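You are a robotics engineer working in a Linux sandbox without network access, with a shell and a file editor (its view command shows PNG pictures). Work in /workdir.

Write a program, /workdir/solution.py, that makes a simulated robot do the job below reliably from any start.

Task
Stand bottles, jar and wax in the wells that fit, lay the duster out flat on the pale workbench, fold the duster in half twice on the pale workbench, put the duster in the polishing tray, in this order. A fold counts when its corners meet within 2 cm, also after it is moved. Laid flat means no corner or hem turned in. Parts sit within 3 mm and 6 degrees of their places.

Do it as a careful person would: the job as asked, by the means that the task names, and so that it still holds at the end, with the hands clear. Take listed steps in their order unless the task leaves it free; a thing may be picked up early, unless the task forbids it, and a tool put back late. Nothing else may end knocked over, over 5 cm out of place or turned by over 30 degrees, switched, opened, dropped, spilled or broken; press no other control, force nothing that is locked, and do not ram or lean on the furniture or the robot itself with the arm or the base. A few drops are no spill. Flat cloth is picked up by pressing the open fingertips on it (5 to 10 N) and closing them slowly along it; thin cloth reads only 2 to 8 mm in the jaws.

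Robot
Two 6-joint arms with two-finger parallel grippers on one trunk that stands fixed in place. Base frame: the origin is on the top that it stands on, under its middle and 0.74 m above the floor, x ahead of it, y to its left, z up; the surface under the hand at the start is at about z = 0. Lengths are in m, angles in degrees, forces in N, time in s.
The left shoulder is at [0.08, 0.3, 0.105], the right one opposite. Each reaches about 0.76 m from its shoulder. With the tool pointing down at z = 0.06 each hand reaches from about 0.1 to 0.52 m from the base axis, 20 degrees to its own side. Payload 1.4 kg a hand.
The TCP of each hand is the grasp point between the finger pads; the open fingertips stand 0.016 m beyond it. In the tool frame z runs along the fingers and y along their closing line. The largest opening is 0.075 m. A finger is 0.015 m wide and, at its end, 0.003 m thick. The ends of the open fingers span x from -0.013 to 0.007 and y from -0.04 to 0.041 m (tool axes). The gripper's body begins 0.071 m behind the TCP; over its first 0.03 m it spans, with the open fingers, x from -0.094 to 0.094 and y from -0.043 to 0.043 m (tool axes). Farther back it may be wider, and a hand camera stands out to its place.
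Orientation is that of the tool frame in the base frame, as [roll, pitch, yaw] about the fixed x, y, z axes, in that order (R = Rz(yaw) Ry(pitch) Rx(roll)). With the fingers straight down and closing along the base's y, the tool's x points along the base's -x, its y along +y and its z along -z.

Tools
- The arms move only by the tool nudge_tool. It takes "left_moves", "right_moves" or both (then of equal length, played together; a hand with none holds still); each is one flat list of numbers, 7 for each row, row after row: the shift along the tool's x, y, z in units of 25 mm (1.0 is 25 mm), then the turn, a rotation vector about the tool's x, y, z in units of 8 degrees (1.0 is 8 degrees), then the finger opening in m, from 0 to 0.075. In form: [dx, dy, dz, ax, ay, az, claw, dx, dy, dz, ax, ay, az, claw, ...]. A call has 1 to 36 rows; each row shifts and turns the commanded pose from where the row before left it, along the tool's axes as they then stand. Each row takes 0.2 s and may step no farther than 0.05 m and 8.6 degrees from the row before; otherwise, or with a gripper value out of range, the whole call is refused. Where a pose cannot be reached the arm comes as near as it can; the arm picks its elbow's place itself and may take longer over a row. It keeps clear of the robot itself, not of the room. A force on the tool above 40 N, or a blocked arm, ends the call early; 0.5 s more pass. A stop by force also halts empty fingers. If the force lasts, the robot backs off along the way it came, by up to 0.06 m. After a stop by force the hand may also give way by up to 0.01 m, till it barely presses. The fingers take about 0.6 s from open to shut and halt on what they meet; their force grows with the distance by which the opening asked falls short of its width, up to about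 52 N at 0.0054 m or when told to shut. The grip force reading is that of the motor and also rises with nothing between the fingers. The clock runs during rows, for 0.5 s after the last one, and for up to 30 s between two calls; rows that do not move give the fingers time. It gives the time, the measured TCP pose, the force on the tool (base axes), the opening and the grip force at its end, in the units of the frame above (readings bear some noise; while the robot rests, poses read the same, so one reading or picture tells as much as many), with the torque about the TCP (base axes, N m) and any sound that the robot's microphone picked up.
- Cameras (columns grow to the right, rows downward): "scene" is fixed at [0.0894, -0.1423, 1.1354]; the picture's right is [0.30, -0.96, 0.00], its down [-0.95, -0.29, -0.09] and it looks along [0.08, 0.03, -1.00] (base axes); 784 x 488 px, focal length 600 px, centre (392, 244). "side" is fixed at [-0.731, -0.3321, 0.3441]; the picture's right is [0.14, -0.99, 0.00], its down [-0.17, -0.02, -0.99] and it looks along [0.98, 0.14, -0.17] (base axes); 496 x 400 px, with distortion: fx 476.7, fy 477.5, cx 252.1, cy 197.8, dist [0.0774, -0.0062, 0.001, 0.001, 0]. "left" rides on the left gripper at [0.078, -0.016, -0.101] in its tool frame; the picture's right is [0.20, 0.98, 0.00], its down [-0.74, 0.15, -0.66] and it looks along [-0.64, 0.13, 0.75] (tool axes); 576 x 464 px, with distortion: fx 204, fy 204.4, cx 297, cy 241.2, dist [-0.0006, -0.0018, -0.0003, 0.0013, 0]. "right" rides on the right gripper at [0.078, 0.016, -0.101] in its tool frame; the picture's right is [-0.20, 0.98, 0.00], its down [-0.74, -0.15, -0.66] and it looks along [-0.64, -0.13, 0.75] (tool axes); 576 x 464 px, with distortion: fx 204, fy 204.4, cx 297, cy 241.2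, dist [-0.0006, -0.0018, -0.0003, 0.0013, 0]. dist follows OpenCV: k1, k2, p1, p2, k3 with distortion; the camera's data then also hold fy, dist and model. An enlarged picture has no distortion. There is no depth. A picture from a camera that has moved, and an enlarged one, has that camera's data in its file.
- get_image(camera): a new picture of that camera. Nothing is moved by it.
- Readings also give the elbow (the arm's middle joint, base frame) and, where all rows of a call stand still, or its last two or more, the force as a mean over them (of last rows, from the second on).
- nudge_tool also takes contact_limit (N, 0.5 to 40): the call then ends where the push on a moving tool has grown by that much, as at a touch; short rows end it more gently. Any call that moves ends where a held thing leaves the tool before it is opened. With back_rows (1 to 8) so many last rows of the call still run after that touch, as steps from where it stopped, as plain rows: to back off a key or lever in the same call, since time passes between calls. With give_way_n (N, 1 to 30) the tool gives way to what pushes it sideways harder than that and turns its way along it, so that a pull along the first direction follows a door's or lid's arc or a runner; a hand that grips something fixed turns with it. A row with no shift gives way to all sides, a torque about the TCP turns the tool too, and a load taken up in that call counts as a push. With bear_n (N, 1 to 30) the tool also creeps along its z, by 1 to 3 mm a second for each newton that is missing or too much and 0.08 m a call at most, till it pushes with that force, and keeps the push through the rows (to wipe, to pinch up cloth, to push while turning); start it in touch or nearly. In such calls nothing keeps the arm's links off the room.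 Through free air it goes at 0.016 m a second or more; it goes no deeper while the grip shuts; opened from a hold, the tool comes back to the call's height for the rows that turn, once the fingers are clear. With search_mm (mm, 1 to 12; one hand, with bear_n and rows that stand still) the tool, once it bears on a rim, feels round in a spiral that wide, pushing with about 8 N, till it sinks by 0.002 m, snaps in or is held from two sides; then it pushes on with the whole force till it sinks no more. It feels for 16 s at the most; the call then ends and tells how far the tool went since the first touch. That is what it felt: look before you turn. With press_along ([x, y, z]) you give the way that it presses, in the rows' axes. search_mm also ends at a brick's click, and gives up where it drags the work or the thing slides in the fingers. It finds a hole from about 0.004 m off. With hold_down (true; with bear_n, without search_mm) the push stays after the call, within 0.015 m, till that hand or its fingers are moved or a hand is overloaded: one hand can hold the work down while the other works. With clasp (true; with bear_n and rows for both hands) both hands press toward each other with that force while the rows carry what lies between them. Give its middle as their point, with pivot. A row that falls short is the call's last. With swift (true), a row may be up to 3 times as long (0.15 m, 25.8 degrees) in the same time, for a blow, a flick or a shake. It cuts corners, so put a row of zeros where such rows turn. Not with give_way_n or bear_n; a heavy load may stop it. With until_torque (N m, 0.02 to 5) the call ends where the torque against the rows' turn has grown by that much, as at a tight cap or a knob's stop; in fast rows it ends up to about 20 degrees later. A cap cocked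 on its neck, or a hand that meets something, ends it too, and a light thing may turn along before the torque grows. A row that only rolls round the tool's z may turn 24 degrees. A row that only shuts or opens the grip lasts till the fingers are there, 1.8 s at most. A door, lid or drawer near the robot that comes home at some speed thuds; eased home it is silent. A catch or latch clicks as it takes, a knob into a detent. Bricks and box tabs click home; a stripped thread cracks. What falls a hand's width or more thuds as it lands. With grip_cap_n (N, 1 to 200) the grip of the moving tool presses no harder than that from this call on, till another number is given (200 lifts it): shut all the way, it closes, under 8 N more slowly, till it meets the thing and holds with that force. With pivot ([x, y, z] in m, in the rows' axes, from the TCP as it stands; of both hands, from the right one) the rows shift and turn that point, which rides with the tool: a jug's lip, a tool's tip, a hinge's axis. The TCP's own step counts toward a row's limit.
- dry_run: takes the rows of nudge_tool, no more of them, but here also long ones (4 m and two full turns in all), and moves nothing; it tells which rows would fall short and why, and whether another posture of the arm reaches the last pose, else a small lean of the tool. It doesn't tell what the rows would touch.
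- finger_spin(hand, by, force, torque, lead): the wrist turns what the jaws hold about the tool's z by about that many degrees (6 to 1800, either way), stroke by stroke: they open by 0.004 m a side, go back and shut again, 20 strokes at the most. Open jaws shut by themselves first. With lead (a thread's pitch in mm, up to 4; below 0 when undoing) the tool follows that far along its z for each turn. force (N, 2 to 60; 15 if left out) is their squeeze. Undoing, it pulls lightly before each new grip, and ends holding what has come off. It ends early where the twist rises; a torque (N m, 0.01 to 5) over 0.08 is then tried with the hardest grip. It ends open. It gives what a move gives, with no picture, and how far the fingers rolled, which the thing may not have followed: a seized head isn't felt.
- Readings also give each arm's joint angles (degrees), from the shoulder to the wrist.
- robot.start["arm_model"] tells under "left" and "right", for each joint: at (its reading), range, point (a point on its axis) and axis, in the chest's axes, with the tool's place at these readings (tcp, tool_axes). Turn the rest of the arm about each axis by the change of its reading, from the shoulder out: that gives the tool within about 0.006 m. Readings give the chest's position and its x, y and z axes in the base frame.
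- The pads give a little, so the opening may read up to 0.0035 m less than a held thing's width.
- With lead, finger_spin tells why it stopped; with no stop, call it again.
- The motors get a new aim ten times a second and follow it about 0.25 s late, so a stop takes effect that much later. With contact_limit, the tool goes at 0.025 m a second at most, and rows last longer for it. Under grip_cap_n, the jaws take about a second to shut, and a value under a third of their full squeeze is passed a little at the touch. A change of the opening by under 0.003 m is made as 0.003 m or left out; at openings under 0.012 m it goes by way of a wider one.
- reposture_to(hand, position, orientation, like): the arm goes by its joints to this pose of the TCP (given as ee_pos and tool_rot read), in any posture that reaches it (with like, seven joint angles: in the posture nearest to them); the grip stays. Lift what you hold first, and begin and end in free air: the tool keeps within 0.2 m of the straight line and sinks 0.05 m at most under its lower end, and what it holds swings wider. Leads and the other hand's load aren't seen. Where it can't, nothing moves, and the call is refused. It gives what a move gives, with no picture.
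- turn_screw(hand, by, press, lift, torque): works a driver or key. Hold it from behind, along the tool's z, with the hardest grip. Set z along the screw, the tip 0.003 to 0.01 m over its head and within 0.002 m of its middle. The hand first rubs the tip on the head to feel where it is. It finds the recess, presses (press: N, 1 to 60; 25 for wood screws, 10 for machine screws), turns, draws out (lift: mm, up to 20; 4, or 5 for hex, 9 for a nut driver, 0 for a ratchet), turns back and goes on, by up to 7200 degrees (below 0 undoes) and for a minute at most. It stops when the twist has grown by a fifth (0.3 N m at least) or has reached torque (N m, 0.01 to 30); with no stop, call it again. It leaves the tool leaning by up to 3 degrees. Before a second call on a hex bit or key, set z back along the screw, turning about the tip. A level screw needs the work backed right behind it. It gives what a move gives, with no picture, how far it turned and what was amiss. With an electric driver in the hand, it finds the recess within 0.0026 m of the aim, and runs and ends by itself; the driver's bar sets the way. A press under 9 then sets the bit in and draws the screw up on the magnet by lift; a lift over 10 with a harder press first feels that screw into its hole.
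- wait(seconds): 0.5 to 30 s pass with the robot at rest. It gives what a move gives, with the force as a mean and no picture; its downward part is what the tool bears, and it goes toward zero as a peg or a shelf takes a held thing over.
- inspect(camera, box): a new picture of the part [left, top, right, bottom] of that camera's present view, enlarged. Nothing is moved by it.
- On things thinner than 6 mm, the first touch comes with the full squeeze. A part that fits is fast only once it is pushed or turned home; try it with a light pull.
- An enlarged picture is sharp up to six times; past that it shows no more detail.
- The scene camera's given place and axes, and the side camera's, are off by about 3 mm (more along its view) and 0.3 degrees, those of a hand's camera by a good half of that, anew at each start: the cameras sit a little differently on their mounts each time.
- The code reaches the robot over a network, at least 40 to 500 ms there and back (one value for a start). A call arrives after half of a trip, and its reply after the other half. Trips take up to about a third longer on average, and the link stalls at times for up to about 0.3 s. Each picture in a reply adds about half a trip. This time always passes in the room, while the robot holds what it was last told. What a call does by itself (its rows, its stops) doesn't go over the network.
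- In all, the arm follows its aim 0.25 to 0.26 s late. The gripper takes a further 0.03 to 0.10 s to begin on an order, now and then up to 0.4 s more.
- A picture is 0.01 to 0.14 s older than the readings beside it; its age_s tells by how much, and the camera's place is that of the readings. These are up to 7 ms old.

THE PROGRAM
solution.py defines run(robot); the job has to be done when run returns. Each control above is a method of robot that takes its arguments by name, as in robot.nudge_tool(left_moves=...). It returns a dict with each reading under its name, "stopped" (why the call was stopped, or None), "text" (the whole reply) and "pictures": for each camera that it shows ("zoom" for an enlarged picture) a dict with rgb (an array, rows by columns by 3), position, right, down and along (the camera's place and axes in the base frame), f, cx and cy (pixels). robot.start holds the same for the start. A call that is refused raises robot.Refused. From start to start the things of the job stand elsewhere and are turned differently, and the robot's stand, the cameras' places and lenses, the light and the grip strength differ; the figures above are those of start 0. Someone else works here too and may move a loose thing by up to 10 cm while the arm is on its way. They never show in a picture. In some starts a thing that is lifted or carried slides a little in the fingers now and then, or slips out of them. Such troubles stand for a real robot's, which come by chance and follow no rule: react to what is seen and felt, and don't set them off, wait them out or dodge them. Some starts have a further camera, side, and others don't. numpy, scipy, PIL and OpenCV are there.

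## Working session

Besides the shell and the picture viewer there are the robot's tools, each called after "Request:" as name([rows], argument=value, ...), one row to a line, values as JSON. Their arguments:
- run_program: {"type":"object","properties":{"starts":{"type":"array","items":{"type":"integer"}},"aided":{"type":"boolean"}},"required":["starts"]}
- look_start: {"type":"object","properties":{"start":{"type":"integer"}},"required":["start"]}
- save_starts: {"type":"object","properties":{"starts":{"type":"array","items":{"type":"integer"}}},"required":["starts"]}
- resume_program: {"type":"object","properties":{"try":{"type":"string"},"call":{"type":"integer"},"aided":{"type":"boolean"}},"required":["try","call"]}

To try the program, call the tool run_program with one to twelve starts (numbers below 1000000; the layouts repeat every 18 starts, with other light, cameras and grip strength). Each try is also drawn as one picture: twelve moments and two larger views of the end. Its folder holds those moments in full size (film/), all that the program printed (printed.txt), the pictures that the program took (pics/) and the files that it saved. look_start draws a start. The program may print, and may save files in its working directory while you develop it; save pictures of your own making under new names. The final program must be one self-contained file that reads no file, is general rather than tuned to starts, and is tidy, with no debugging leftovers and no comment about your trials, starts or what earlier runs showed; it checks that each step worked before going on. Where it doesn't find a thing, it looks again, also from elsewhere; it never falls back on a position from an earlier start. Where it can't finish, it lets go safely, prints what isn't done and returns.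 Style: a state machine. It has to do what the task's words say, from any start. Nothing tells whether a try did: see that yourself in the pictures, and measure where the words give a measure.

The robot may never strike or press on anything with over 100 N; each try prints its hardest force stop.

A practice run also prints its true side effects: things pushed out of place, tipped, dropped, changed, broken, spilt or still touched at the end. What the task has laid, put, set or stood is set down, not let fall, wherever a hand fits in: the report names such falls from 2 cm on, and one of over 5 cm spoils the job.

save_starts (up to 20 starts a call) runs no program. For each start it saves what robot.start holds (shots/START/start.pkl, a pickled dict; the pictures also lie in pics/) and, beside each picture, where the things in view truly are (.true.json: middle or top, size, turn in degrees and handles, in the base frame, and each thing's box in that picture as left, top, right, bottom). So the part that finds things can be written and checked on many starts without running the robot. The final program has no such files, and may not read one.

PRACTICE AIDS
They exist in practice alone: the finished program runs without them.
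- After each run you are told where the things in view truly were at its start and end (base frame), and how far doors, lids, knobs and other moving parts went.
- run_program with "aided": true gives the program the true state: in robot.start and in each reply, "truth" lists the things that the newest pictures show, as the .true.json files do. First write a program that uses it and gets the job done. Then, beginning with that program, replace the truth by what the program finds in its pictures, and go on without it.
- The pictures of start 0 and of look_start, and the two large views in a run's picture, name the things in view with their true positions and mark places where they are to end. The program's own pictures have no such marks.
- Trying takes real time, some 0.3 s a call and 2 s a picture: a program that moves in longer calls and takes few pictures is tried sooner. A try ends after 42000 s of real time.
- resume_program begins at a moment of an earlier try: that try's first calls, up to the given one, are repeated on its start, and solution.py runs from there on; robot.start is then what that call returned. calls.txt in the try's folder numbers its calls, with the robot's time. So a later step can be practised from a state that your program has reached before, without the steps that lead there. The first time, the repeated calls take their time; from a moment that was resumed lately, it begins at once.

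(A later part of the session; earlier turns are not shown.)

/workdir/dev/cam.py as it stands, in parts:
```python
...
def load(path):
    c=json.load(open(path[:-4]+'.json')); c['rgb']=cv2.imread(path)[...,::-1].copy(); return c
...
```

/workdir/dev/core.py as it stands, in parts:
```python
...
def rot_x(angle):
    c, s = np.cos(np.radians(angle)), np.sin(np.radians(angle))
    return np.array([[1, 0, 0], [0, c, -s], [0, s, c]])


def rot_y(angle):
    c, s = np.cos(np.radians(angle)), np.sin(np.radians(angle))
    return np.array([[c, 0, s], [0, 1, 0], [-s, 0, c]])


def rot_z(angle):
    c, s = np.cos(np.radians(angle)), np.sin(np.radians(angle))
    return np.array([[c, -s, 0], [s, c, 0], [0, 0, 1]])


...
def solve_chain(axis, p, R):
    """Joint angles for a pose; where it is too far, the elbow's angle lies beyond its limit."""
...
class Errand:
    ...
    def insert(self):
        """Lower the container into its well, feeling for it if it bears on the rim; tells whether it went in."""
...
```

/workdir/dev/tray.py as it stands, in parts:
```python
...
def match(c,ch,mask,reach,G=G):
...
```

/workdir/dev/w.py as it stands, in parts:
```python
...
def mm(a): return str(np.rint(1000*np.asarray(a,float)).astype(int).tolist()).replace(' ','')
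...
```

Request:
run_program(starts=[0,1,2,3,4,5,7,8,10,12,14,17], aided=true)

```text
start 0: the program ran to its end; ended at 1837 s after 781 calls; force stops 0; side effects: none; picture: runs/094_start0/film.png
truly, at the start (base frame, m): polishing tray middle [0.227, -0.056, 0.014], turned 86.0 degrees; shellac bottle middle [0.216, 0.0, 0.054], turned 86.0 degrees; oil bottle middle [0.318, -0.113, 0.046], turned 86.0 degrees; pumice jar middle [0.315, -0.017, 0.034], turned 86.0 degrees; wax stick middle [0.219, -0.101, 0.044], turned 86.0 degrees; duster middle [0.281, -0.543, 0.02], its own corners [[0.243, -0.427, 0.001], [0.34, -0.489, 0.001], [0.264, -0.643, 0.001], [0.31, -0.592, 0.065]], 23% lying open; pale workbench top [0.34, -0.345, 0.0], turned 90.0 degrees; polishing tray top [0.263, -0.059, 0.006], turned 86.0 degrees; bass port middle [0.415, -0.25, -0.301], turned -90.0 degrees; tweeter middle [0.415, -0.325, -0.311], turned -90.0 degrees; woofer middle [0.415, -0.41, -0.303], turned -90.0 degrees
truly, at the end (base frame, m): polishing tray middle [0.277, 0.293, 0.014], turned 90.0 degrees; shellac bottle middle [0.161, 0.208, 0.054], turned 80.0 degrees; oil bottle middle [0.16, 0.262, 0.046], turned 117.0 degrees; pumice jar middle [0.159, 0.321, 0.034], turned 34.0 degrees; wax stick middle [0.159, 0.381, 0.044], turned 82.0 degrees; duster middle [0.251, -0.026, 0.005], its own corners [[0.324, -0.257, 0.001], [0.362, 0.083, 0.001], [0.175, 0.153, 0.001], [0.303, -0.089, 0.001]], 53% lying open; pale workbench top [0.34, -0.345, 0.0], turned 90.0 degrees; polishing tray top [0.313, 0.293, 0.006], turned 90.0 degrees; thumb nut middle [0.385, -0.175, -0.315], turned -90.0 degrees; bass port middle [0.415, -0.25, -0.301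], turned -90.0 degrees; thumb nut middle [0.385, -0.115, -0.315], turned -90.0 degrees; copper coil middle [0.41, 0.135, -0.313], turned -90.0 degrees; felt pad middle [0.41, 0.21, -0.314], turned -90.0 degrees; film capacitor middle [0.41, 0.07, -0.31], turned -90.0 degrees
stand_containers: the pumice jar slid in the fingers
spread_duster: a pinch took no cloth
spread_duster: the arms would meet
spread_duster: the arms would meet
spread_duster: a hand fell short of its pose
Not finished: the duster is not laid flat, folded or put away

start 1: the program ran to its end; ended at 993 s after 610 calls; force stops 0; side effects: none; picture: runs/094_start1/film.png
truly, at the start (base frame, m): polishing tray middle [0.242, -0.007, 0.014], turned -164.0 degrees; shellac bottle middle [0.193, -0.037, 0.054], turned -164.0 degrees; oil bottle middle [0.263, 0.098, 0.046], turned -164.0 degrees; pumice jar middle [0.175, 0.061, 0.034], turned -164.0 degrees; wax stick middle [0.286, 0.0, 0.044], turned -164.0 degrees; duster middle [0.223, 0.576, 0.02], its own corners [[0.174, 0.469, 0.001], [0.145, 0.593, 0.001], [0.358, 0.639, 0.002], [0.277, 0.607, 0.062]], 25% lying open; pale workbench top [0.06, 0.345, 0.0], turned -90.0 degrees; polishing tray top [0.232, 0.027, 0.006], turned -164.0 degrees
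truly, at the end (base frame, m): polishing tray middle [0.279, -0.292, 0.014], turned -88.0 degrees; shellac bottle middle [0.392, -0.201, 0.054], turned -78.0 degrees; oil bottle middle [0.394, -0.256, 0.046], turned -113.0 degrees; pumice jar middle [0.397, -0.316, 0.034], turned -88.0 degrees; wax stick middle [0.399, -0.375, 0.044], turned -97.0 degrees; duster middle [0.19, 0.049, 0.005], its own corners [[0.262, 0.103, 0.002], [0.304, 0.157, 0.001], [0.182, -0.162, 0.001], [0.316, -0.057, 0.001]], 46% lying open; pale workbench top [0.06, 0.345, 0.0], turned -90.0 degrees; polishing tray top [0.243, -0.293, 0.006], turned -88.0 degrees; thumb nut middle [0.015, 0.115, -0.315], turned 90.0 degrees; thumb nut middle [0.015, 0.175, -0.315], turned 90.0 degrees; thumb nut middle [0.015, 0.055, -0.315], turned 90.0 degrees; film capacitor middle [-0.01, -0.07, -0.31], turned 90.0 degrees; copper coil middle [-0.01, -0.135, -0.313], turned 90.0 degrees; thumb nut middle [0.015, -0.005, -0.315], turned 90.0 degrees; bass port middle [-0.015, 0.25, -0.301], turned 90.0 degrees; felt pad middle [-0.01, -0.21, -0.314], turned 90.0 degrees
stand_containers: the shellac bottle slid in the fingers
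stand_containers: the shellac bottle slid in the fingers
spread_duster: the arms would meet
spread_duster: the arms would meet
spread_duster: the left arm met something on its way
spread_duster: the fingers met something on their way down
spread_duster: a pinch took no cloth
spread_duster: the left arm met something on its way
spread_duster: the left arm met something on its way
spread_duster: a pinch took no cloth
spread_duster: the left arm met something on its way
spread_duster: the left arm met something on its way
spread_duster: the left arm met something on its way
spread_duster: the left arm met something on its way
spread_duster: the left arm met something on its way
spread_duster: the left arm met something on its way
spread_duster: the left arm met something on its way
spread_duster: the left arm met something on its way
spread_duster: the left arm met something on its way
Not finished: the duster is not laid flat, folded or put away

start 2: the program ran to its end; ended at 1602 s after 708 calls; force stops 0; side effects: none; picture: runs/094_start2/film.png
truly, at the start (base frame, m): polishing tray middle [0.345, 0.061, 0.014], turned 158.0 degrees; shellac bottle middle [0.289, 0.067, 0.054], turned 158.0 degrees; oil bottle middle [0.427, 0.131, 0.046], turned 158.0 degrees; pumice jar middle [0.335, 0.157, 0.034], turned 158.0 degrees; wax stick middle [0.385, 0.04, 0.044], turned 158.0 degrees; duster middle [0.304, 0.62, 0.022], its own corners [[0.247, 0.5, 0.001], [0.229, 0.632, 0.001], [0.359, 0.69, 0.001], [0.407, 0.646, 0.056]], 25% lying open; pale workbench top [0.16, 0.345, 0.0], turned -90.0 degrees; polishing tray top [0.359, 0.095, 0.006], turned 158.0 degrees
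truly, at the end (base frame, m): polishing tray middle [0.315, -0.26, 0.014], turned 127.0 degrees; shellac bottle middle [0.468, -0.342, 0.02], turned 120.0 degrees; oil bottle middle [0.24, -0.354, 0.046], turned 138.0 degrees; pumice jar middle [0.204, -0.306, 0.034], turned 121.0 degrees; wax stick middle [0.168, -0.259, 0.044], turned 138.0 degrees; duster middle [0.453, 0.048, 0.004], its own corners [[0.315, 0.227, 0.005], [0.307, -0.102, 0.029], [0.529, -0.14, 0.007], [0.523, 0.206, 0.004]], 68% lying open; pale workbench top [0.16, 0.345, 0.0], turned -90.0 degrees; polishing tray top [0.344, -0.239, 0.006], turned 127.0 degrees
spread_duster: a pinch took no cloth
spread_duster: a pinch took no cloth
spread_duster: the duster slipped out of the fingers
Not finished: the duster is not laid flat, folded or put away

start 3: the program ran to its end; ended at 1898 s after 841 calls; force stops 0; side effects: none; picture: runs/094_start3/film.png
truly, at the start (base frame, m): polishing tray middle [0.312, 0.009, 0.014], turned 23.0 degrees; shellac bottle middle [0.357, 0.044, 0.054], turned 23.0 degrees; oil bottle middle [0.304, -0.098, 0.046], turned 23.0 degrees; pumice jar middle [0.387, -0.052, 0.034], turned 23.0 degrees; wax stick middle [0.269, -0.004, 0.044], turned 23.0 degrees; duster middle [0.266, 0.511, 0.023], its own corners [[0.227, 0.405, 0.001], [0.202, 0.536, 0.005], [0.335, 0.567, 0.001], [0.239, 0.576, 0.019]], 19% lying open; pale workbench top [0.21, 0.295, 0.0], turned -90.0 degrees; polishing tray top [0.326, -0.024, 0.006], turned 23.0 degrees; yellow plug middle [0.435, 0.703, 0.007], turned 90.0 degrees
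truly, at the end (base frame, m): polishing tray middle [0.286, -0.164, 0.014], turned 91.0 degrees; shellac bottle middle [0.171, -0.252, 0.054], turned 55.0 degrees; oil bottle middle [0.17, -0.197, 0.046], turned 133.0 degrees; pumice jar middle [0.168, -0.137, 0.034], turned 78.0 degrees; wax stick middle [0.166, -0.078, 0.044], turned 84.0 degrees; duster middle [0.325, -0.158, 0.009], its own corners [[0.403, -0.077, 0.01], [0.414, -0.083, 0.007], [0.412, -0.065, 0.007], [0.395, -0.061, 0.009]], 27% lying open; pale workbench top [0.21, 0.295, 0.0], turned -90.0 degrees; polishing tray top [0.321, -0.163, 0.006], turned 91.0 degrees
spread_duster: the arms would meet
spread_duster: the arms would meet
spread_duster: a pinch took no cloth
Not finished: the duster is not laid flat, folded or put away

start 4: the program ran to its end; ended at 1495 s after 703 calls; force stops 0; side effects: none; picture: runs/094_start4/film.png
truly, at the start (base frame, m): polishing tray middle [0.382, 0.024, 0.014], turned -172.0 degrees; shellac bottle middle [0.33, 0.001, 0.054], turned -172.0 degrees; oil bottle middle [0.417, 0.125, 0.046], turned -172.0 degrees; pumice jar middle [0.325, 0.101, 0.034], turned -172.0 degrees; wax stick middle [0.427, 0.025, 0.044], turned -172.0 degrees; duster middle [0.226, 0.581, 0.02], its own corners [[0.245, 0.476, 0.001], [0.156, 0.554, 0.001], [0.193, 0.681, 0.023], [0.217, 0.659, 0.017]], 20% lying open; pale workbench top [0.16, 0.345, 0.0], turned -90.0 degrees; polishing tray top [0.376, 0.059, 0.006], turned -172.0 degrees
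truly, at the end (base frame, m): polishing tray middle [0.285, -0.307, 0.014], turned -91.0 degrees; shellac bottle middle [0.403, -0.223, 0.054], turned -86.0 degrees; oil bottle middle [0.402, -0.278, 0.046], turned -126.0 degrees; pumice jar middle [0.402, -0.338, 0.034], turned -95.0 degrees; wax stick middle [0.401, -0.398, 0.044], turned -96.0 degrees; duster middle [0.314, 0.017, 0.001], its own corners [[0.492, -0.16, 0.005], [0.474, 0.168, 0.018], [0.135, 0.197, 0.003], [0.135, -0.16, 0.001]], 99% lying open; pale workbench top [0.16, 0.345, 0.0], turned -90.0 degrees; polishing tray top [0.249, -0.306, 0.006], turned -91.0 degrees; bird loudspeaker project board middle [-0.015, 0.1, -0.323], turned 90.0 degrees
stand_containers: the oil bottle is not where it was
spread_duster: a pinch took no cloth
Not finished: the duster is not laid flat, folded or put away

start 5: the program ran to its end; ended at 1629 s after 732 calls; force stops 0; side effects: none; picture: runs/094_start5/film.png
truly, at the start (base frame, m): polishing tray middle [0.342, -0.052, 0.014], turned 177.0 degrees; shellac bottle middle [0.287, -0.064, 0.054], turned 177.0 degrees; oil bottle middle [0.397, 0.041, 0.046], turned 177.0 degrees; pumice jar middle [0.301, 0.035, 0.034], turned 177.0 degrees; wax stick middle [0.387, -0.059, 0.044], turned 177.0 degrees; duster middle [0.132, 0.553, 0.02], its own corners [[0.182, 0.432, 0.001], [0.074, 0.513, 0.001], [0.16, 0.686, 0.022], [0.083, 0.605, 0.042]], 22% lying open; pale workbench top [0.11, 0.295, 0.0], turned -90.0 degrees; polishing tray top [0.344, -0.016, 0.006], turned 177.0 degrees; yellow plug middle [0.335, 0.703, 0.007], turned 90.0 degrees
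truly, at the end (base frame, m): polishing tray middle [0.286, -0.291, 0.014], turned 90.0 degrees; shellac bottle middle [0.17, -0.377, 0.054], turned 90.0 degrees; oil bottle middle [0.17, -0.322, 0.046], turned 67.0 degrees; pumice jar middle [0.169, -0.262, 0.034], turned 88.0 degrees; wax stick middle [0.169, -0.203, 0.044], turned 54.0 degrees; duster middle [0.322, -0.018, 0.005], its own corners [[0.484, -0.061, 0.001], [0.507, 0.117, 0.001], [0.195, 0.148, 0.001], [0.237, -0.112, 0.004]], 67% lying open; pale workbench top [0.11, 0.295, 0.0], turned -90.0 degrees; polishing tray top [0.322, -0.291, 0.006], turned 90.0 degrees; thumb nut middle [0.065, -0.055, -0.315], turned 90.0 degrees; bass port middle [0.035, 0.2, -0.301], turned 90.0 degrees; film capacitor middle [0.04, -0.12, -0.31], turned 90.0 degrees; thumb nut middle [0.065, 0.125, -0.315], turned 90.0 degrees; thumb nut middle [0.065, 0.005, -0.315], turned 90.0 degrees; thumb nut middle [0.065, 0.065, -0.315], turned 90.0 degrees; copper coil middle [0.04, -0.185, -0.313], turned 90.0 degrees; tweeter middle [0.035, 0.275, -0.311], turned 90.0 degrees
stand_containers: the oil bottle is not where it was
spread_duster: a pinch took no cloth
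spread_duster: a pinch took no cloth
spread_duster: a pinch took no cloth
spread_duster: a pinch took no cloth
spread_duster: a pinch took no cloth
spread_duster: a pinch took no cloth
Not finished: the duster is not laid flat, folded or put away

start 7: the program ran to its end; ended at 832 s after 567 calls; force stops 28, the hardest at 40 N; side effects: none; picture: runs/094_start7/film.png
truly, at the start (base frame, m): polishing tray middle [0.379, -0.026, 0.014], turned -93.0 degrees; shellac bottle middle [0.391, -0.082, 0.054], turned -93.0 degrees; oil bottle middle [0.287, 0.028, 0.046], turned -93.0 degrees; pumice jar middle [0.292, -0.067, 0.034], turned -93.0 degrees; wax stick middle [0.386, 0.019, 0.044], turned -93.0 degrees; duster middle [0.313, 0.556, 0.023], its own corners [[0.363, 0.456, 0.001], [0.258, 0.538, 0.006], [0.25, 0.647, 0.049], [0.256, 0.535, 0.06]], 19% lying open; pale workbench top [0.21, 0.295, 0.0], turned -90.0 degrees; polishing tray top [0.343, -0.024, 0.006], turned -93.0 degrees; yellow plug middle [0.435, 0.703, 0.007], turned 90.0 degrees
truly, at the end (base frame, m): polishing tray middle [0.278, -0.287, 0.014], turned -90.0 degrees; shellac bottle middle [0.396, -0.203, 0.054], turned -67.0 degrees; oil bottle middle [0.396, -0.257, 0.046], turned -75.0 degrees; pumice jar middle [0.395, -0.318, 0.034], turned -65.0 degrees; wax stick middle [0.395, -0.377, 0.044], turned -78.0 degrees; duster middle [0.474, 0.03, 0.004], its own corners [[0.588, -0.076, 0.021], [0.318, -0.045, 0.006], [0.322, 0.197, 0.008], [0.575, 0.198, 0.005]], 67% lying open; pale workbench top [0.21, 0.295, 0.0], turned -90.0 degrees; polishing tray top [0.242, -0.287, 0.006], turned -90.0 degrees; wiring chart middle [0.051, 0.865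, 0.133], turned 90.0 degrees
stand_containers: the shellac bottle slid in the fingers
stand_containers: the pumice jar is not in the fingers
stand_containers: the pumice jar is not in the fingers
spread_duster: the left arm met something on its way
spread_duster: the left arm met something on its way
spread_duster: the left arm met something on its way
spread_duster: the left arm met something on its way
spread_duster: the left arm met something on its way
spread_duster: the left arm met something on its way
spread_duster: the left arm met something on its way
spread_duster: the left arm met something on its way
spread_duster: the left arm met something on its way
spread_duster: the left arm met something on its way
spread_duster: the left arm met something on its way
spread_duster: the left arm met something on its way
spread_duster: the left arm met something on its way
Not finished: the duster is not laid flat, folded or put away

start 8: the program ran to its end; ended at 1492 s after 661 calls; force stops 0; side effects: none; picture: runs/094_start8/film.png
truly, at the start (base frame, m): polishing tray middle [0.322, 0.097, 0.014], turned -117.0 degrees; shellac bottle middle [0.311, 0.041, 0.054], turned -117.0 degrees; oil bottle middle [0.259, 0.184, 0.046], turned -117.0 degrees; pumice jar middle [0.226, 0.095, 0.034], turned -117.0 degrees; wax stick middle [0.347, 0.135, 0.044], turned -117.0 degrees; duster middle [0.328, 0.651, 0.022], its own corners [[0.31, 0.525, 0.001], [0.247, 0.637, 0.001], [0.338, 0.711, 0.001], [0.434, 0.707, 0.001]], 26% lying open; polishing tray top [0.29, 0.113, 0.006], turned -117.0 degrees
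truly, at the end (base frame, m): polishing tray middle [0.279, -0.293, 0.014], turned -90.0 degrees; shellac bottle middle [0.396, -0.207, 0.054], turned -90.0 degrees; oil bottle middle [0.396, -0.262, 0.046], turned -135.0 degrees; pumice jar middle [0.396, -0.323, 0.034], turned -84.0 degrees; wax stick middle [0.397, -0.382, 0.044], turned -99.0 degrees; duster middle [0.311, 0.024, 0.001], its own corners [[0.134, 0.205, 0.001], [0.132, -0.153, 0.002], [0.488, -0.152, 0.001], [0.461, 0.149, 0.016]], 98% lying open; pale workbench top [0.16, 0.345, 0.0], turned -90.0 degrees; polishing tray top [0.243, -0.294, 0.006], turned -90.0 degrees
spread_duster: a pinch took no cloth
spread_duster: a pinch took no cloth
Not finished: the duster is not laid flat, folded or put away

start 10: the program ran to its end; ended at 985 s after 496 calls; force stops 3, the hardest at 50 N; side effects: pressed on wally- with the arm or base; picture: runs/094_start10/film.png
truly, at the start (base frame, m): polishing tray middle [0.34, -0.131, 0.014], turned -15.0 degrees; shellac bottle middle [0.397, -0.131, 0.054], turned -15.0 degrees; oil bottle middle [0.267, -0.209, 0.046], turned -15.0 degrees; pumice jar middle [0.361, -0.225, 0.034], turned -15.0 degrees; wax stick middle [0.298, -0.114, 0.044], turned -15.0 degrees; duster middle [0.305, 0.626, 0.022], its own corners [[0.29, 0.507, 0.001], [0.225, 0.631, 0.001], [0.325, 0.679, 0.001], [0.389, 0.606, 0.001]], 23% lying open; pale workbench top [0.16, 0.345, 0.0], turned -90.0 degrees; polishing tray top [0.331, -0.166, 0.006], turned -15.0 degrees
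truly, at the end (base frame, m): polishing tray middle [0.282, -0.29, 0.014], turned -89.0 degrees; shellac bottle middle [0.398, -0.203, 0.054], turned -71.0 degrees; oil bottle middle [0.399, -0.258, 0.046], turned -94.0 degrees; pumice jar middle [0.399, -0.318, 0.034], turned -65.0 degrees; wax stick middle [0.4, -0.377, 0.044], turned -69.0 degrees; duster middle [0.456, 0.039, 0.004], its own corners [[0.312, 0.212, 0.001], [0.518, 0.144, 0.01], [0.515, -0.13, 0.014], [0.346, -0.139, 0.001]], 60% lying open; pale workbench top [0.16, 0.345, 0.0], turned -90.0 degrees; polishing tray top [0.246, -0.29, 0.006], turned -89.0 degrees
stand_containers: the shellac bottle slid in the fingers
fetch_duster: a pinch took no cloth
fetch_duster: a pinch took no cloth
spread_duster: the arms would meet
spread_duster: the left arm met something on its way
spread_duster: the left arm met something on its way
spread_duster: the left arm met something on its way
spread_duster: the left arm met something on its way
spread_duster: the left arm met something on its way
spread_duster: the left arm met something on its way
spread_duster: the left arm met something on its way
spread_duster: the left arm met something on its way
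spread_duster: the left arm met something on its way
spread_duster: the left arm met something on its way
spread_duster: the left arm met something on its way
spread_duster: the left arm met something on its way
spread_duster: row 1 steps farther than a row can; nothing moved
spread_duster: the left hand has nowhere to look from
Not finished: the duster is not laid flat, folded or put away

start 12: the program ran to its end; ended at 1430 s after 689 calls; force stops 0; side effects: none; picture: runs/094_start12/film.png
truly, at the start (base frame, m): polishing tray middle [0.242, -0.015, 0.014], turned 0.0 degrees; shellac bottle middle [0.297, 0.0, 0.054], turned 0.0 degrees; oil bottle middle [0.192, -0.11, 0.046], turned 0.0 degrees; pumice jar middle [0.287, -0.1, 0.034], turned 0.0 degrees; wax stick middle [0.197, -0.01, 0.044], turned 0.0 degrees; duster middle [0.27, -0.635, 0.028], its own corners [[0.221, -0.529, 0.001], [0.327, -0.607, 0.001], [0.314, -0.7, 0.039], [0.323, -0.667, 0.064]], 19% lying open; pale workbench top [0.34, -0.345, 0.0], turned 90.0 degrees; polishing tray top [0.242, -0.051, 0.006], turned 0.0 degrees
truly, at the end (base frame, m): polishing tray middle [0.287, 0.289, 0.014], turned 90.0 degrees; shellac bottle middle [0.169, 0.204, 0.054], turned 101.0 degrees; oil bottle middle [0.169, 0.259, 0.046], turned 127.0 degrees; pumice jar middle [0.17, 0.319, 0.034], turned 85.0 degrees; wax stick middle [0.17, 0.378, 0.044], turned 79.0 degrees; duster middle [0.313, -0.029, 0.001], its own corners [[0.493, -0.203, 0.001], [0.136, -0.208, 0.001], [0.133, 0.148, 0.003], [0.473, 0.136, 0.012]], 100% lying open; pale workbench top [0.34, -0.345, 0.0], turned 90.0 degrees; polishing tray top [0.323, 0.289, 0.006], turned 90.0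 degrees
spread_duster: a pinch took no cloth
spread_duster: a pinch took no cloth
Not finished: the duster is not laid flat, folded or put away

start 14: the program ran to its end; ended at 1856 s after 887 calls; force stops 0; side effects: none; picture: runs/094_start14/film.png
truly, at the start (base frame, m): polishing tray middle [0.325, 0.06, 0.014], turned 117.0 degrees; shellac bottle middle [0.286, 0.103, 0.054], turned 117.0 degrees; oil bottle middle [0.432, 0.059, 0.046], turned 117.0 degrees; pumice jar middle [0.38, 0.139, 0.034], turned 117.0 degrees; wax stick middle [0.34, 0.018, 0.044], turned 117.0 degrees; duster middle [0.353, 0.472, 0.019], its own corners [[0.313, 0.364, 0.001], [0.284, 0.489, 0.001], [0.496, 0.539, 0.001], [0.442, 0.469, 0.003]], 26% lying open; pale workbench top [0.21, 0.295, 0.0], turned -90.0 degrees; polishing tray top [0.357, 0.077, 0.006], turned 117.0 degrees; yellow plug middle [0.435, 0.703, 0.007], turned 90.0 degrees
truly, at the end (base frame, m): polishing tray middle [0.279, -0.302, 0.014], turned 89.0 degrees; shellac bottle middle [0.16, -0.384, 0.054], turned 96.0 degrees; oil bottle middle [0.161, -0.33, 0.046], turned 166.0 degrees; pumice jar middle [0.162, -0.269, 0.034], turned 84.0 degrees; wax stick middle [0.163, -0.21, 0.044], turned 66.0 degrees; duster middle [0.271, 0.019, 0.001], its own corners [[0.449, 0.19, 0.001], [0.425, -0.165, 0.001], [0.161, -0.154, 0.022], [0.162, 0.198, 0.011]], 88% lying open; pale workbench top [0.21, 0.295, 0.0], turned -90.0 degrees; polishing tray top [0.315, -0.302, 0.006], turned 89.0 degrees
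spread_duster: a pinch took no cloth
Not finished: the duster is not laid flat, folded or put away

start 17: the program ran to its end; ended at 796 s after 554 calls; force stops 1, the hardest at 40 N; side effects: none; picture: runs/094_start17/film.png
truly, at the start (base frame, m): polishing tray middle [0.389, -0.059, 0.014], turned 31.0 degrees; shellac bottle middle [0.429, -0.018, 0.054], turned 31.0 degrees; oil bottle middle [0.395, -0.166, 0.046], turned 31.0 degrees; pumice jar middle [0.471, -0.109, 0.034], turned 31.0 degrees; wax stick middle [0.348, -0.078, 0.044], turned 31.0 degrees; duster middle [0.325, 0.448, 0.021], its own corners [[0.29, 0.336, 0.001], [0.265, 0.458, 0.001], [0.436, 0.491, 0.001], [0.313, 0.522, 0.028]], 21% lying open; pale workbench top [0.21, 0.245, 0.0], turned -90.0 degrees; polishing tray top [0.408, -0.09, 0.006], turned 31.0 degrees; yellow plug middle [0.435, 0.653, 0.007], turned 90.0 degrees; yellow lead middle [0.526, 0.68, 0.003]; yellow plug middle [0.435, 0.707, 0.007], turned 90.0 degrees
truly, at the end (base frame, m): polishing tray middle [0.292, -0.289, 0.014], turned 88.0 degrees; shellac bottle middle [0.172, -0.369, 0.054], turned 60.0 degrees; oil bottle middle [0.173, -0.314, 0.046], turned 67.0 degrees; pumice jar middle [0.175, -0.254, 0.034], turned 76.0 degrees; wax stick middle [0.178, -0.195, 0.044], turned 72.0 degrees; duster middle [0.487, 0.029, 0.002], its own corners [[0.327, 0.206, 0.001], [0.345, -0.145, 0.001], [0.57, -0.147, 0.024], [0.575, 0.196, 0.021]], 75% lying open; pale workbench top [0.21, 0.245, 0.0], turned -90.0 degrees
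spread_duster: row 1 steps farther than a row can; nothing moved
spread_duster: the left arm met something on its way
spread_duster: the left arm met something on its way
spread_duster: the left arm met something on its way
spread_duster: the left arm met something on its way
spread_duster: the left arm met something on its way
spread_duster: the left arm met something on its way
spread_duster: the left arm met something on its way
spread_duster: the left arm met something on its way
spread_duster: the left arm met something on its way
spread_duster: the left arm met something on its way
spread_duster: the left arm met something on its way
spread_duster: the left arm met something on its way
spread_duster: the left arm met something on its way
spread_duster: the left arm met something on its way
spread_duster: the left arm met something on its way
spread_duster: the left arm met something on its way
Not finished: the duster is not laid flat, folded or put away
```

```bash
cd /workdir; for s in 1 7 10 17; do n=$(grep -n -m1 -E "met something on its way|steps farther" runs/094_start$s/log.txt | cut -d: -f1); echo "--- $s"; sed -n "$((n-9)),$((n+4))p" runs/094_start$s/log.txt | cut -c1-330; done
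```

```text
--- 1
295 see [[278,121,1],[347,80,4],[355,96,1],[341,79,1]] 0.18 top 0.055 share 0.18 [154,112,192,147] stray 17 whole 1 [80, 80, 75, 18, 6, 22]
295 take [('l', '[332,196]', -70, 15, 'c0:92'), ('r', '[385,70]', 109, 40, 'c1:39')]
308   widths [0.0018, 0.0031]
313   inward False span 0.165 turn 19
317 == spread_duster t=550 wall 800 cpu 34
320 see [[343,171,4],[312,30,2],[290,-42,2],[321,-50,1]] 0.29 top 0.046 share 0.27 [144,271,168,200] stray 27 whole 1 [144, 219, 222, 75, 80, 32]
320 take [('l', '[229,134]', -89, 10, 'c0:119'), ('r', '[223,-46]', 90, 25, 'c2:67')]
321    ! left hand out of reach, approached as far as the arm can: row 14 (row 14: joint 4 at its end (1 is at the shoulder); short by 0.005 m and 3.0 degrees)
322    ! left hand out of reach, approached as far as the arm can: row 8 (row 8: joint 6 at its end (1 is at the shoulder); short by 0.013 m and 7.0 degrees)
322   XX Setback('the left arm met something on its way') < travel < come_down < take < step < spread_duster
322 == spread_duster t=564 wall 809 cpu 35
324 see [[343,171,4],[312,30,2],[290,-42,2],[321,-50,1]] 0.29 top 0.046 share 0.27 [144,271,168,200] stray 27 whole 1 [144, 219, 222, 75, 80, 32]
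324 take [('l', '[229,133]', -89, 25, 'c0:120'), ('r', '[223,-46]', 90, 10, 'c2:67')]
325    ! left hand out of reach, approached as far as the arm can: row 7 (row 7: joint 4 at its end (1 is at the shoulder); short by 0.006 m and 3.0 degrees)
--- 7
416 see [[460,-135,8],[213,-72,5],[225,171,2],[502,134,2]] 0.74 top 0.024 share 0.72 [291,319,306,292] stray 14 whole 1 [254, 385, 272, 243, 354, 279]
416 take [('l', '[463,116]', -97, 5, 'c3:42'), ('r', '[424,-160]', 82, 0, 'c0:43')]
427   widths [0.0018, 0.0018]
432   outward span 0.309 turn -7
435 == spread_duster t=703 wall 1322 cpu 35
439 see [[588,-76,21],[318,-45,6],[322,197,8],[575,198,5]] 0.67 top 0.033 share 0.65 [283,320,254,287] stray 9 whole 1 [272, 381, 274, 242, 353, 253]
439 take [('l', '[356,176]', -92, 0, 'c2:39'), ('r', '[341,-90]', 87, 0, 'c1:50')]
440    ! left hand out of reach, approached as far as the arm can: row 7 (row 7: joint 4 at its end (1 is at the shoulder); short by 0.023 m and 6.0 degrees)
441    ! left hand out of reach, approached as far as the arm can: row 1 (row 1: joint 4 at its end (1 is at the shoulder); short by 0.01 m and 1.0 degrees)
441   XX Setback('the left arm met something on its way') < travel < come_down < take < step < spread_duster
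441 == spread_duster t=713 wall 1329 cpu 36
442    ! left hand out of reach, approached as far as the arm can: row 2 (row 2: joint 4 at its end (1 is at the shoulder); short by 0.027 m and 5.0 degrees)
443    ! left hand out of reach, approached as far as the arm can: row 1 (row 1: joint 4 at its end (1 is at the shoulder); short by 0.017 m and 6.0 degrees)
444    ! left hand out of reach, approached as far as the arm can: row 1 (row 1: joint 4 at its end (1 is at the shoulder); short by 0.013 m and 2.0 degrees)
--- 10
381 see [[257,186,5],[502,113,5],[466,-167,1],[211,-126,18]] 0.76 top 0.019 share 0.73 [290,321,307,299] stray 12 whole 1 [255, 410, 315, 282, 376, 258]
381 take [('l', '[475,133]', -97, 5, 'c1:33'), ('r', '[438,-149]', 82, -5, 'c2:33')]
391   widths [0.0025, 0.0018]
396   outward span 0.302 turn -7
399 == spread_duster t=679 wall 1300 cpu 36
402 see [[314,215,1],[519,145,10],[519,-128,14],[338,-125,1]] 0.59 top 0.036 share 0.58 [337,226,315,230] stray 11 whole 1 [216, 399, 340, 273, 325, 181]
402 take [('l', '[352,196]', -87, 0, 'c0:42'), ('r', '[364,-106]', 92, -5, 'c3:32')]
403    ! left hand out of reach, approached as far as the arm can: row 8 (row 8: joint 4 at its end (1 is at the shoulder); short by 0.009 m and 4.0 degrees)
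404    ! left hand out of reach, approached as far as the arm can: row 5 (row 5: joint 4 at its end (1 is at the shoulder); short by 0.039 m and 6.0 degrees)
404   XX Setback('the left arm met something on its way') < travel < come_down < take < step < spread_duster
404 == spread_duster t=692 wall 1309 cpu 37
405    ! the left forearm leant on something, up to 222 N | hardest press of base, trunk or arm so far: 220 N | stopped in row 7 (left hand): the arm was blocked (forearm on something outside); the commanded pose is now the measured one
406    ! left hand out of reach, approached as far as the arm can: row 8 (row 8: joint 4 at its end (1 is at the shoulder); short by 0.015 m and 7.0 degrees) | the left forearm leant on something, up to 49 N | hardest press of base, trunk or arm so far: 220 N
407    ! hardest press of base, trunk or arm so far: 220 N
--- 17
276 take [('l', '[472,187]', -90, 0, 'c3:38'), ('r', '[471,-134]', 89, 10, 'c2:46')]
287   widths [0.0019, 0.0019]
292   outward span 0.338 turn 0
295 == spread_duster t=506 wall 776 cpu 29
299 see [[329,208,1],[331,-139,1],[580,-146,23],[575,199,21]] 0.76 top 0.023 share 0.73 [261,351,265,350] stray 16 whole 1 [347, 434, 246, 250, 417, 345]
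299 take [('l', '[359,199]', -89, 0, 'c0:30'), ('r', '[360,-122]', 90, 0, 'c1:33')]
300    ! left hand out of reach, approached as far as the arm can: row 9 (row 9: joint 4 at its end (1 is at the shoulder); short by 0.018 m and 7.0 degrees)
303    ! left hand out of reach, approached as far as the arm can: row 3 (row 3: joint 4 at its end (1 is at the shoulder); short by 0.024 m and 6.0 degrees)
305    ! left hand out of reach, approached as far as the arm can: row 2 (row 2: joint 4 at its end (1 is at the shoulder); short by 0.015 m and 3.0 degrees)
307   XX Refused('row 1 steps farther than a row can; nothing moved') < _answer < call < call < play < hold < clamp < take < step < spread_duster
309 == spread_duster t=535 wall 809 cpu 30
311    ! left hand out of reach, approached as far as the arm can: row 1 (row 1: joint 4 at its end (1 is at the shoulder); short by 0.01 m and 4.0 degrees)
312    ! left hand out of reach, approached as far as the arm can: row 10 (row 10: the arm can't take that pose from this posture; short by 0.012 m and 6.0 degrees)
313    ! left hand out of reach, approached as far as the arm can: row 9 (row 9: joint 4 at its end (1 is at the shoulder); short by 0.012 m and 7.0 degrees)
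```

```bash
cd /workdir; cat > dev/t29.py <<'E'
import sys,json,glob,re; sys.path.insert(0,'/workdir/dev')
from w import *
run,lo,hi=sys.argv[1],int(sys.argv[2]),int(sys.argv[3])
for f in sorted(glob.glob(f'/workdir/runs/{run}/v*.json')):
    n=int(re.search(r'v(\d+)',f.split('/')[-1])[1])
    if lo<=n<=hi:
        r=json.load(open(f))['r']
        for a in('left','right'):
            ro=r[a+'_tool_rot']; R=rot_z(ro[2])@rot_y(ro[1])@rot_x(ro[0]); q=solve_chain(np.array([.06,.3 if a=='left' else -.3,.105]),np.array(r[a+'_ee_pos']),R)
            print(n,a[0],mm(r[a+'_ee_pos']),np.round(r[a+'_joint angles']),np.round(q))
E
dev/py dev/t29.py 094_start10 395 412;  dev/py dev/t29.py 094_start7 434 448; sed -n 396,408p runs/094_start10/calls.txt | cut -c1-200
```

```text
402 l [163,422,582] [-41. -30.   0.  49.  61.  98.  -1.] [-138.  -12.   54.  238.    7. -179.]
402 r [478,-146,311] [20. 20.  0. 45. 70. 90. -0.] [20. 20. 45. 70.  0. -0.]
408 l [-103,345,555] [-51. -50.   0.  56.  70. 139. -82.] [-129.   -1.   66.  218.   49.  -98.]
408 r [478,-146,311] [20. 20.  0. 45. 70. 90. -0.] [20. 20. 45. 70.  0. -0.]
438 l [197,222,582] [ 24. -30.   0.  49.  61.  85.   0.] [156. -12.  54. 237.  -5. 180.]
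438 r [479,-148,309] [20. 19.  0. 47. 69. 90. -0.] [20. 19. 47. 69.  0. -0.]
439 l [197,222,582] [ 24. -30.   0.  49.  61.  85.   0.] [156. -12.  54. 237.  -5. 180.]
439 r [479,-148,309] [20. 19.  0. 47. 69. 90. -0.] [20. 19. 47. 69.  0. -0.]
396 670.0 s nudge_tool
397 676.6 s nudge_tool
398 678.2 s nudge_tool
399 679.4 s nudge_tool
400 684.6 s nudge_tool
401 687.4 s nudge_tool
402 687.5 s inspect
403 690.2 s nudge_tool
404 691.8 s nudge_tool
405 693.8 s nudge_tool
406 696.0 s nudge_tool
407 697.2 s nudge_tool
408 697.3 s inspect
```

```bash
cd /workdir; cat > dev/sq.py <<'E'
"""compact sequence of the cloth stages"""
import sys,re
run=sys.argv[1]
for s in sys.argv[2].split(','):
    out=[]; last=None
    for l in open(f'/workdir/runs/{run}_start{s}/log.txt'):
        m=re.match(r'(\d+) see (\S+) (\S+) top (\S+) share (\S+) (\S+) stray (\d+) whole (\d) (.*)',l)
        if m:
            C=eval(m[2]); g=eval(m[9]); t=f"{m[1]}:{m[5][1:] if m[5][0]=='0' else m[5]}"
            if float(m[5])>0.9: t+=f"{m[6]}s{m[7]}z{max(c[2] for c in C)}"
            elif state in('fold_again',): t+=f"{m[6]}s{m[7]}g{sorted(g)[:2]}".replace(' ','')
            elif state in('bring_tray','stow_duster','return_tray'): t+=f"{m[6]}s{m[7]}g{max(g)}"
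            if m[8]=='0': t+='(part)'
            if t.split(':',1)[1]!=last: out.append(t)
            last=t.split(':',1)[1]
        m=re.match(r'\d+ == (\w+)',l)
        if m:
            state=m[1]
            if state not in('spread_duster','stand_containers','survey','calibrate'): out.append('<'+state.split('_')[0]+('2' if state=='fold_again' else '')+'>')
        m=re.match(r'\d+ +(inward|outward) (True|False)? ?span (\S+)',l)
        if m: out.append({'True':'G','False':'i',None:'O'}[m[2]]+m[3][2:4])
        if re.match(r'\d+ toss',l): out.append('T')
        m=re.search(r"XX \w+\('(.*?)'\)",l)
        if m and state!='stand_containers': out.append('X('+' '.join(m[1].split()[1:4])+')')
    print('##',s,' '.join(out))
E
python3 dev/sq.py 094 0,2,3,4,5,8,12,14,1,7,10,17
```

```text
## 0 <park> <fetch> 240:.15 T 256:.20 i16 282:.28 i13 306:.45 i23 332:.73 G29 359:.74 O32 390:.72 G32 413:.94[346,351,352,330]s13z12 G30 441:.98[350,351,350,353]s10z12 X(pinch took no) 462:.94[348,347,352,326]s11z12 G34 489:.98[349,348,353,353]s10z12 O30 512:.75 G31 536:.98[350,345,353,354]s14z18 O32 559:.74 G32 584:.98[356,353,345,351]s6z13 <fold> <fold2> 603:.49[354,177,354,173]s6g[1,19] <bring> 646:.25[181,202,177,165]s27g63 <park> <fetch> 650:.25 i14 X(arms would meet) 672:.12 X(arms would meet) 690:.11 T 711:.16 i24 738:.24 X(hand fell short) G35
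## 2 <park> <fetch> 193:.20 T i21 237:.43 X(pinch took no) 256:.44 X(pinch took no) 275:.45 i30 299:.84 G28 329:.97[349,352,346,353]s9z14 <fold> 330:.97[349,352,346,352]s9z14 <fold2> 347:.48[175,351,169,351]s10g[4,20] 348:.48 i33 370:.90 G33 394:.89 G33 419:.90 O34 440:.63 G34 462:.99[353,352,356,354]s4z5 <fold> 463:.99[354,353,352,356]s4z5 <fold2> 481:.49[356,169,356,178]s5g[5,6] <bring> 520:.25[175,173,192,175]s18g48 <park> <fetch> 524:.25 i12 546:.24 i29 578:.50 i25 602:.82 X(duster slipped out) 622:.07 T 639:.20 i24 667:.55 i33 689:.83 O34
## 3 <park> <fetch> 194:.12 T 209:.19 G26 238:.91[358,346,322,345]s46z19 G31 267:.97[349,351,348,352]s6z3 <fold> 268:.97[350,351,348,352]s6z3 <fold2> 285:.49[354,175,354,170]s5g[6,8] <bring> 325:.25[175,167,188,184]s14g28 <park> <fetch> 329:.25 i17 354:.35 i16 377:.33 i23 402:.32 i29 425:.81 O34 448:.74 G33 474:.98[351,355,350,352]s6z2 <fold> 475:.98[351,355,351,352]s6z2 <fold2> 492:.50[175,354,175,354]s5g[1,4] <bring> 532:.26[172,206,179,175]s27g51 <park> <fetch> 536:.26 i15 X(arms would meet) 559:.15 i14 582:.25 X(arms would meet) 597:.23 i16 621:.27 i22 645:.38 X(pinch took no) 665:.40 G31 690:.83 O34 712:.72 G33 738:.98[353,351,348,352]s6z2 <fold> <fold2> 756:.50[356,173,355,176]s3g[5,5] <bring> 796:.25[167,178,189,174]s6g28 <stow> 812:.25[167,179,189,174]s6g28 <return> 841:.26[174,170,196,189]s16g29
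## 4 <park> <fetch> 224:.07 T 240:.24 G28 267:.48 i28 291:.70 i27 313:.69 i28 335:.75 i27 358:.73 O29 378:.53 G29 404:.89 G28 430:.78 X(pinch took no) 449:.80 O31 471:.58 G31 495:.91[359,355,349,295]s20z23 O30 517:.62 G26 541:.96[357,350,350,348]s41z12 O30 561:.72 G26 585:.95[353,346,347,349]s47z1 G29 612:.94[329,348,356,346]s18z14 G28 639:.83 O30 661:.67 G31 684:.98[348,351,357,351]s18z18 G33
## 5 <park> <fetch> 204:.10 T 220:.28 X(pinch took no) X(pinch took no) 262:.26 i36 293:.40 X(pinch took no) i30 342:.69 X(pinch took no) i26 388:.83 G30 414:.87 X(pinch took no) 434:.85 O32 457:.51 G34 480:.99[354,347,354,355]s5z5 <fold> <fold2> 499:.50[177,352,175,354]s4g[2,5] <bring> 538:.26[172,173,208,184]s30g56 <park> <fetch> 542:.26 i32 573:.29 i13 596:.43 i28 620:.37 i28 644:.85 G29 672:.94[342,344,351,346]s19z15 X(pinch took no) 693:.88 O34 712:.36 i24
## 8 <park> <fetch> 189:.12 T 205:.30 G26 233:.83 O32 254:.59 G30 280:.97[348,354,355,344]s19z1 O33 301:.62 G31 324:.94[349,359,357,320]s23z1 O30 346:.63 G29 371:.87 O31 390:.61 G29 416:.96[333,355,354,351]s8z1 X(pinch took no) 436:.96[341,351,355,347]s13z1 O30 458:.62 G34 480:.94[318,348,358,356]s8z17 O30 499:.63 X(pinch took no) 518:.62 i31 541:.76 G33 569:.78 O30 590:.61 G34 616:.97[355,360,343,348]s25z14 G33 640:.97[359,341,350,359]s25z13 G33
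## 12 <park> <fetch> 196:.15 T 212:.28 i17 235:.52 G28 262:.73 O28 i25 309:.80 G26 336:.96[339,355,358,343]s12z13 O33 360:.72 G33 385:.98[343,351,355,352]s9z13 O31 410:.74 G32 434:.93[343,355,317,350]s28z13 G31 459:.96[333,356,351,352]s12z13 G31 483:.97[333,356,354,352]s11z13 X(pinch took no) 502:.93[354,344,353,323]s12z16 O32 525:.72 G31 550:.97[352,355,352,347]s19z11 X(pinch took no) 569:.94[350,333,349,351]s14z11 G30 597:1.00[355,353,355,354]s14z11 G34 620:1.00[356,355,352,357]s13z11 G33 644:1.00[356,356,351,357]s13z12 G33 669:1.00[354,352,357,355]s13z12 G34
## 14 <park> <fetch> 197:.23 T 215:.24 i18 242:.47 i22 267:.67 i26 291:.69 G28 323:.66 i30 349:.77 O33 374:.64(part) G33 400:.97[351,346,349,350]s5z7 <fold> 401:.97[351,346,349,350]s4z7 <fold2> 418:.50[177,352,177,354]s5g[4,6] <bring> 461:.25[167,180,187,175]s10g26 <stow> <return> 513:.26[172,164,195,192]s15g30 <park> <fetch> 530:.25 T 548:.24 i23 574:.69 i29 598:.78 X(pinch took no) 617:.74 i24 646:.77 O32 673:.72 G33 699:.97[352,344,349,352]s5z1 <fold> <fold2> 718:.50[353,178,351,175]s4g[2,6] <bring> 759:.28[169,205,197,193]s20g45 <park> <fetch> 763:.28 i13 788:.41 i17 817:.58 G31 843:.61 i32 866:.88 G33
## 1 <park> <fetch> 244:.25 T 261:.18 X(arms would meet) 278:.16 X(arms would meet) 295:.18 i16 320:.27 X(left arm met) X(fingers met something) X(pinch took no) 370:.29 X(left arm met) X(left arm met) X(pinch took no) 427:.30 X(left arm met) X(left arm met) X(left arm met) X(left arm met) X(left arm met) X(left arm met) X(left arm met) X(left arm met) X(left arm met) i23 580:.40 G27
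## 7 <park> <fetch> 256:.15 T 272:.23 i24 297:.24 i22 320:.28 i18 344:.42 i18 367:.63 i25 392:.69 i25 416:.72 O30 439:.65 X(left arm met) X(left arm met) X(left arm met) X(left arm met) X(left arm met) X(left arm met) X(left arm met) X(left arm met) X(left arm met) X(left arm met) X(left arm met) X(left arm met) X(left arm met)
## 10 <park> <fetch> 202:.19(part) T X(pinch took no) <fetch> 224:.22 T X(pinch took no) <fetch> 244:.25(part) T 262:.18 i11 X(arms would meet) 285:.15 i18 311:.21 i21 336:.38 i27 360:.70 i28 381:.73 O30 402:.58 X(left arm met) X(left arm met) X(left arm met) X(left arm met) X(left arm met) X(left arm met) X(left arm met) X(left arm met) X(left arm met) X(left arm met) X(left arm met) X(left arm met) X(1 steps farther) X(left hand has)
## 17 <park> <fetch> 209:.17 T 226:.28 i30 252:.66 i33 276:.89 O33 299:.73 X(1 steps farther) 317:.72 X(left arm met) X(left arm met) 330:.70 X(left arm met) 344:.50 X(left arm met) 365:.38 X(left arm met) 376:.72 X(left arm met) 413:.38 T X(left arm met) 425:.72 X(left arm met) X(left arm met) X(left arm met) 480:.40 X(left arm met) 500:.34 X(left arm met) 521:.68 X(left arm met) 531:.34 X(left arm met) 539:.41 X(left arm met) 552:.71 X(left arm met)
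```

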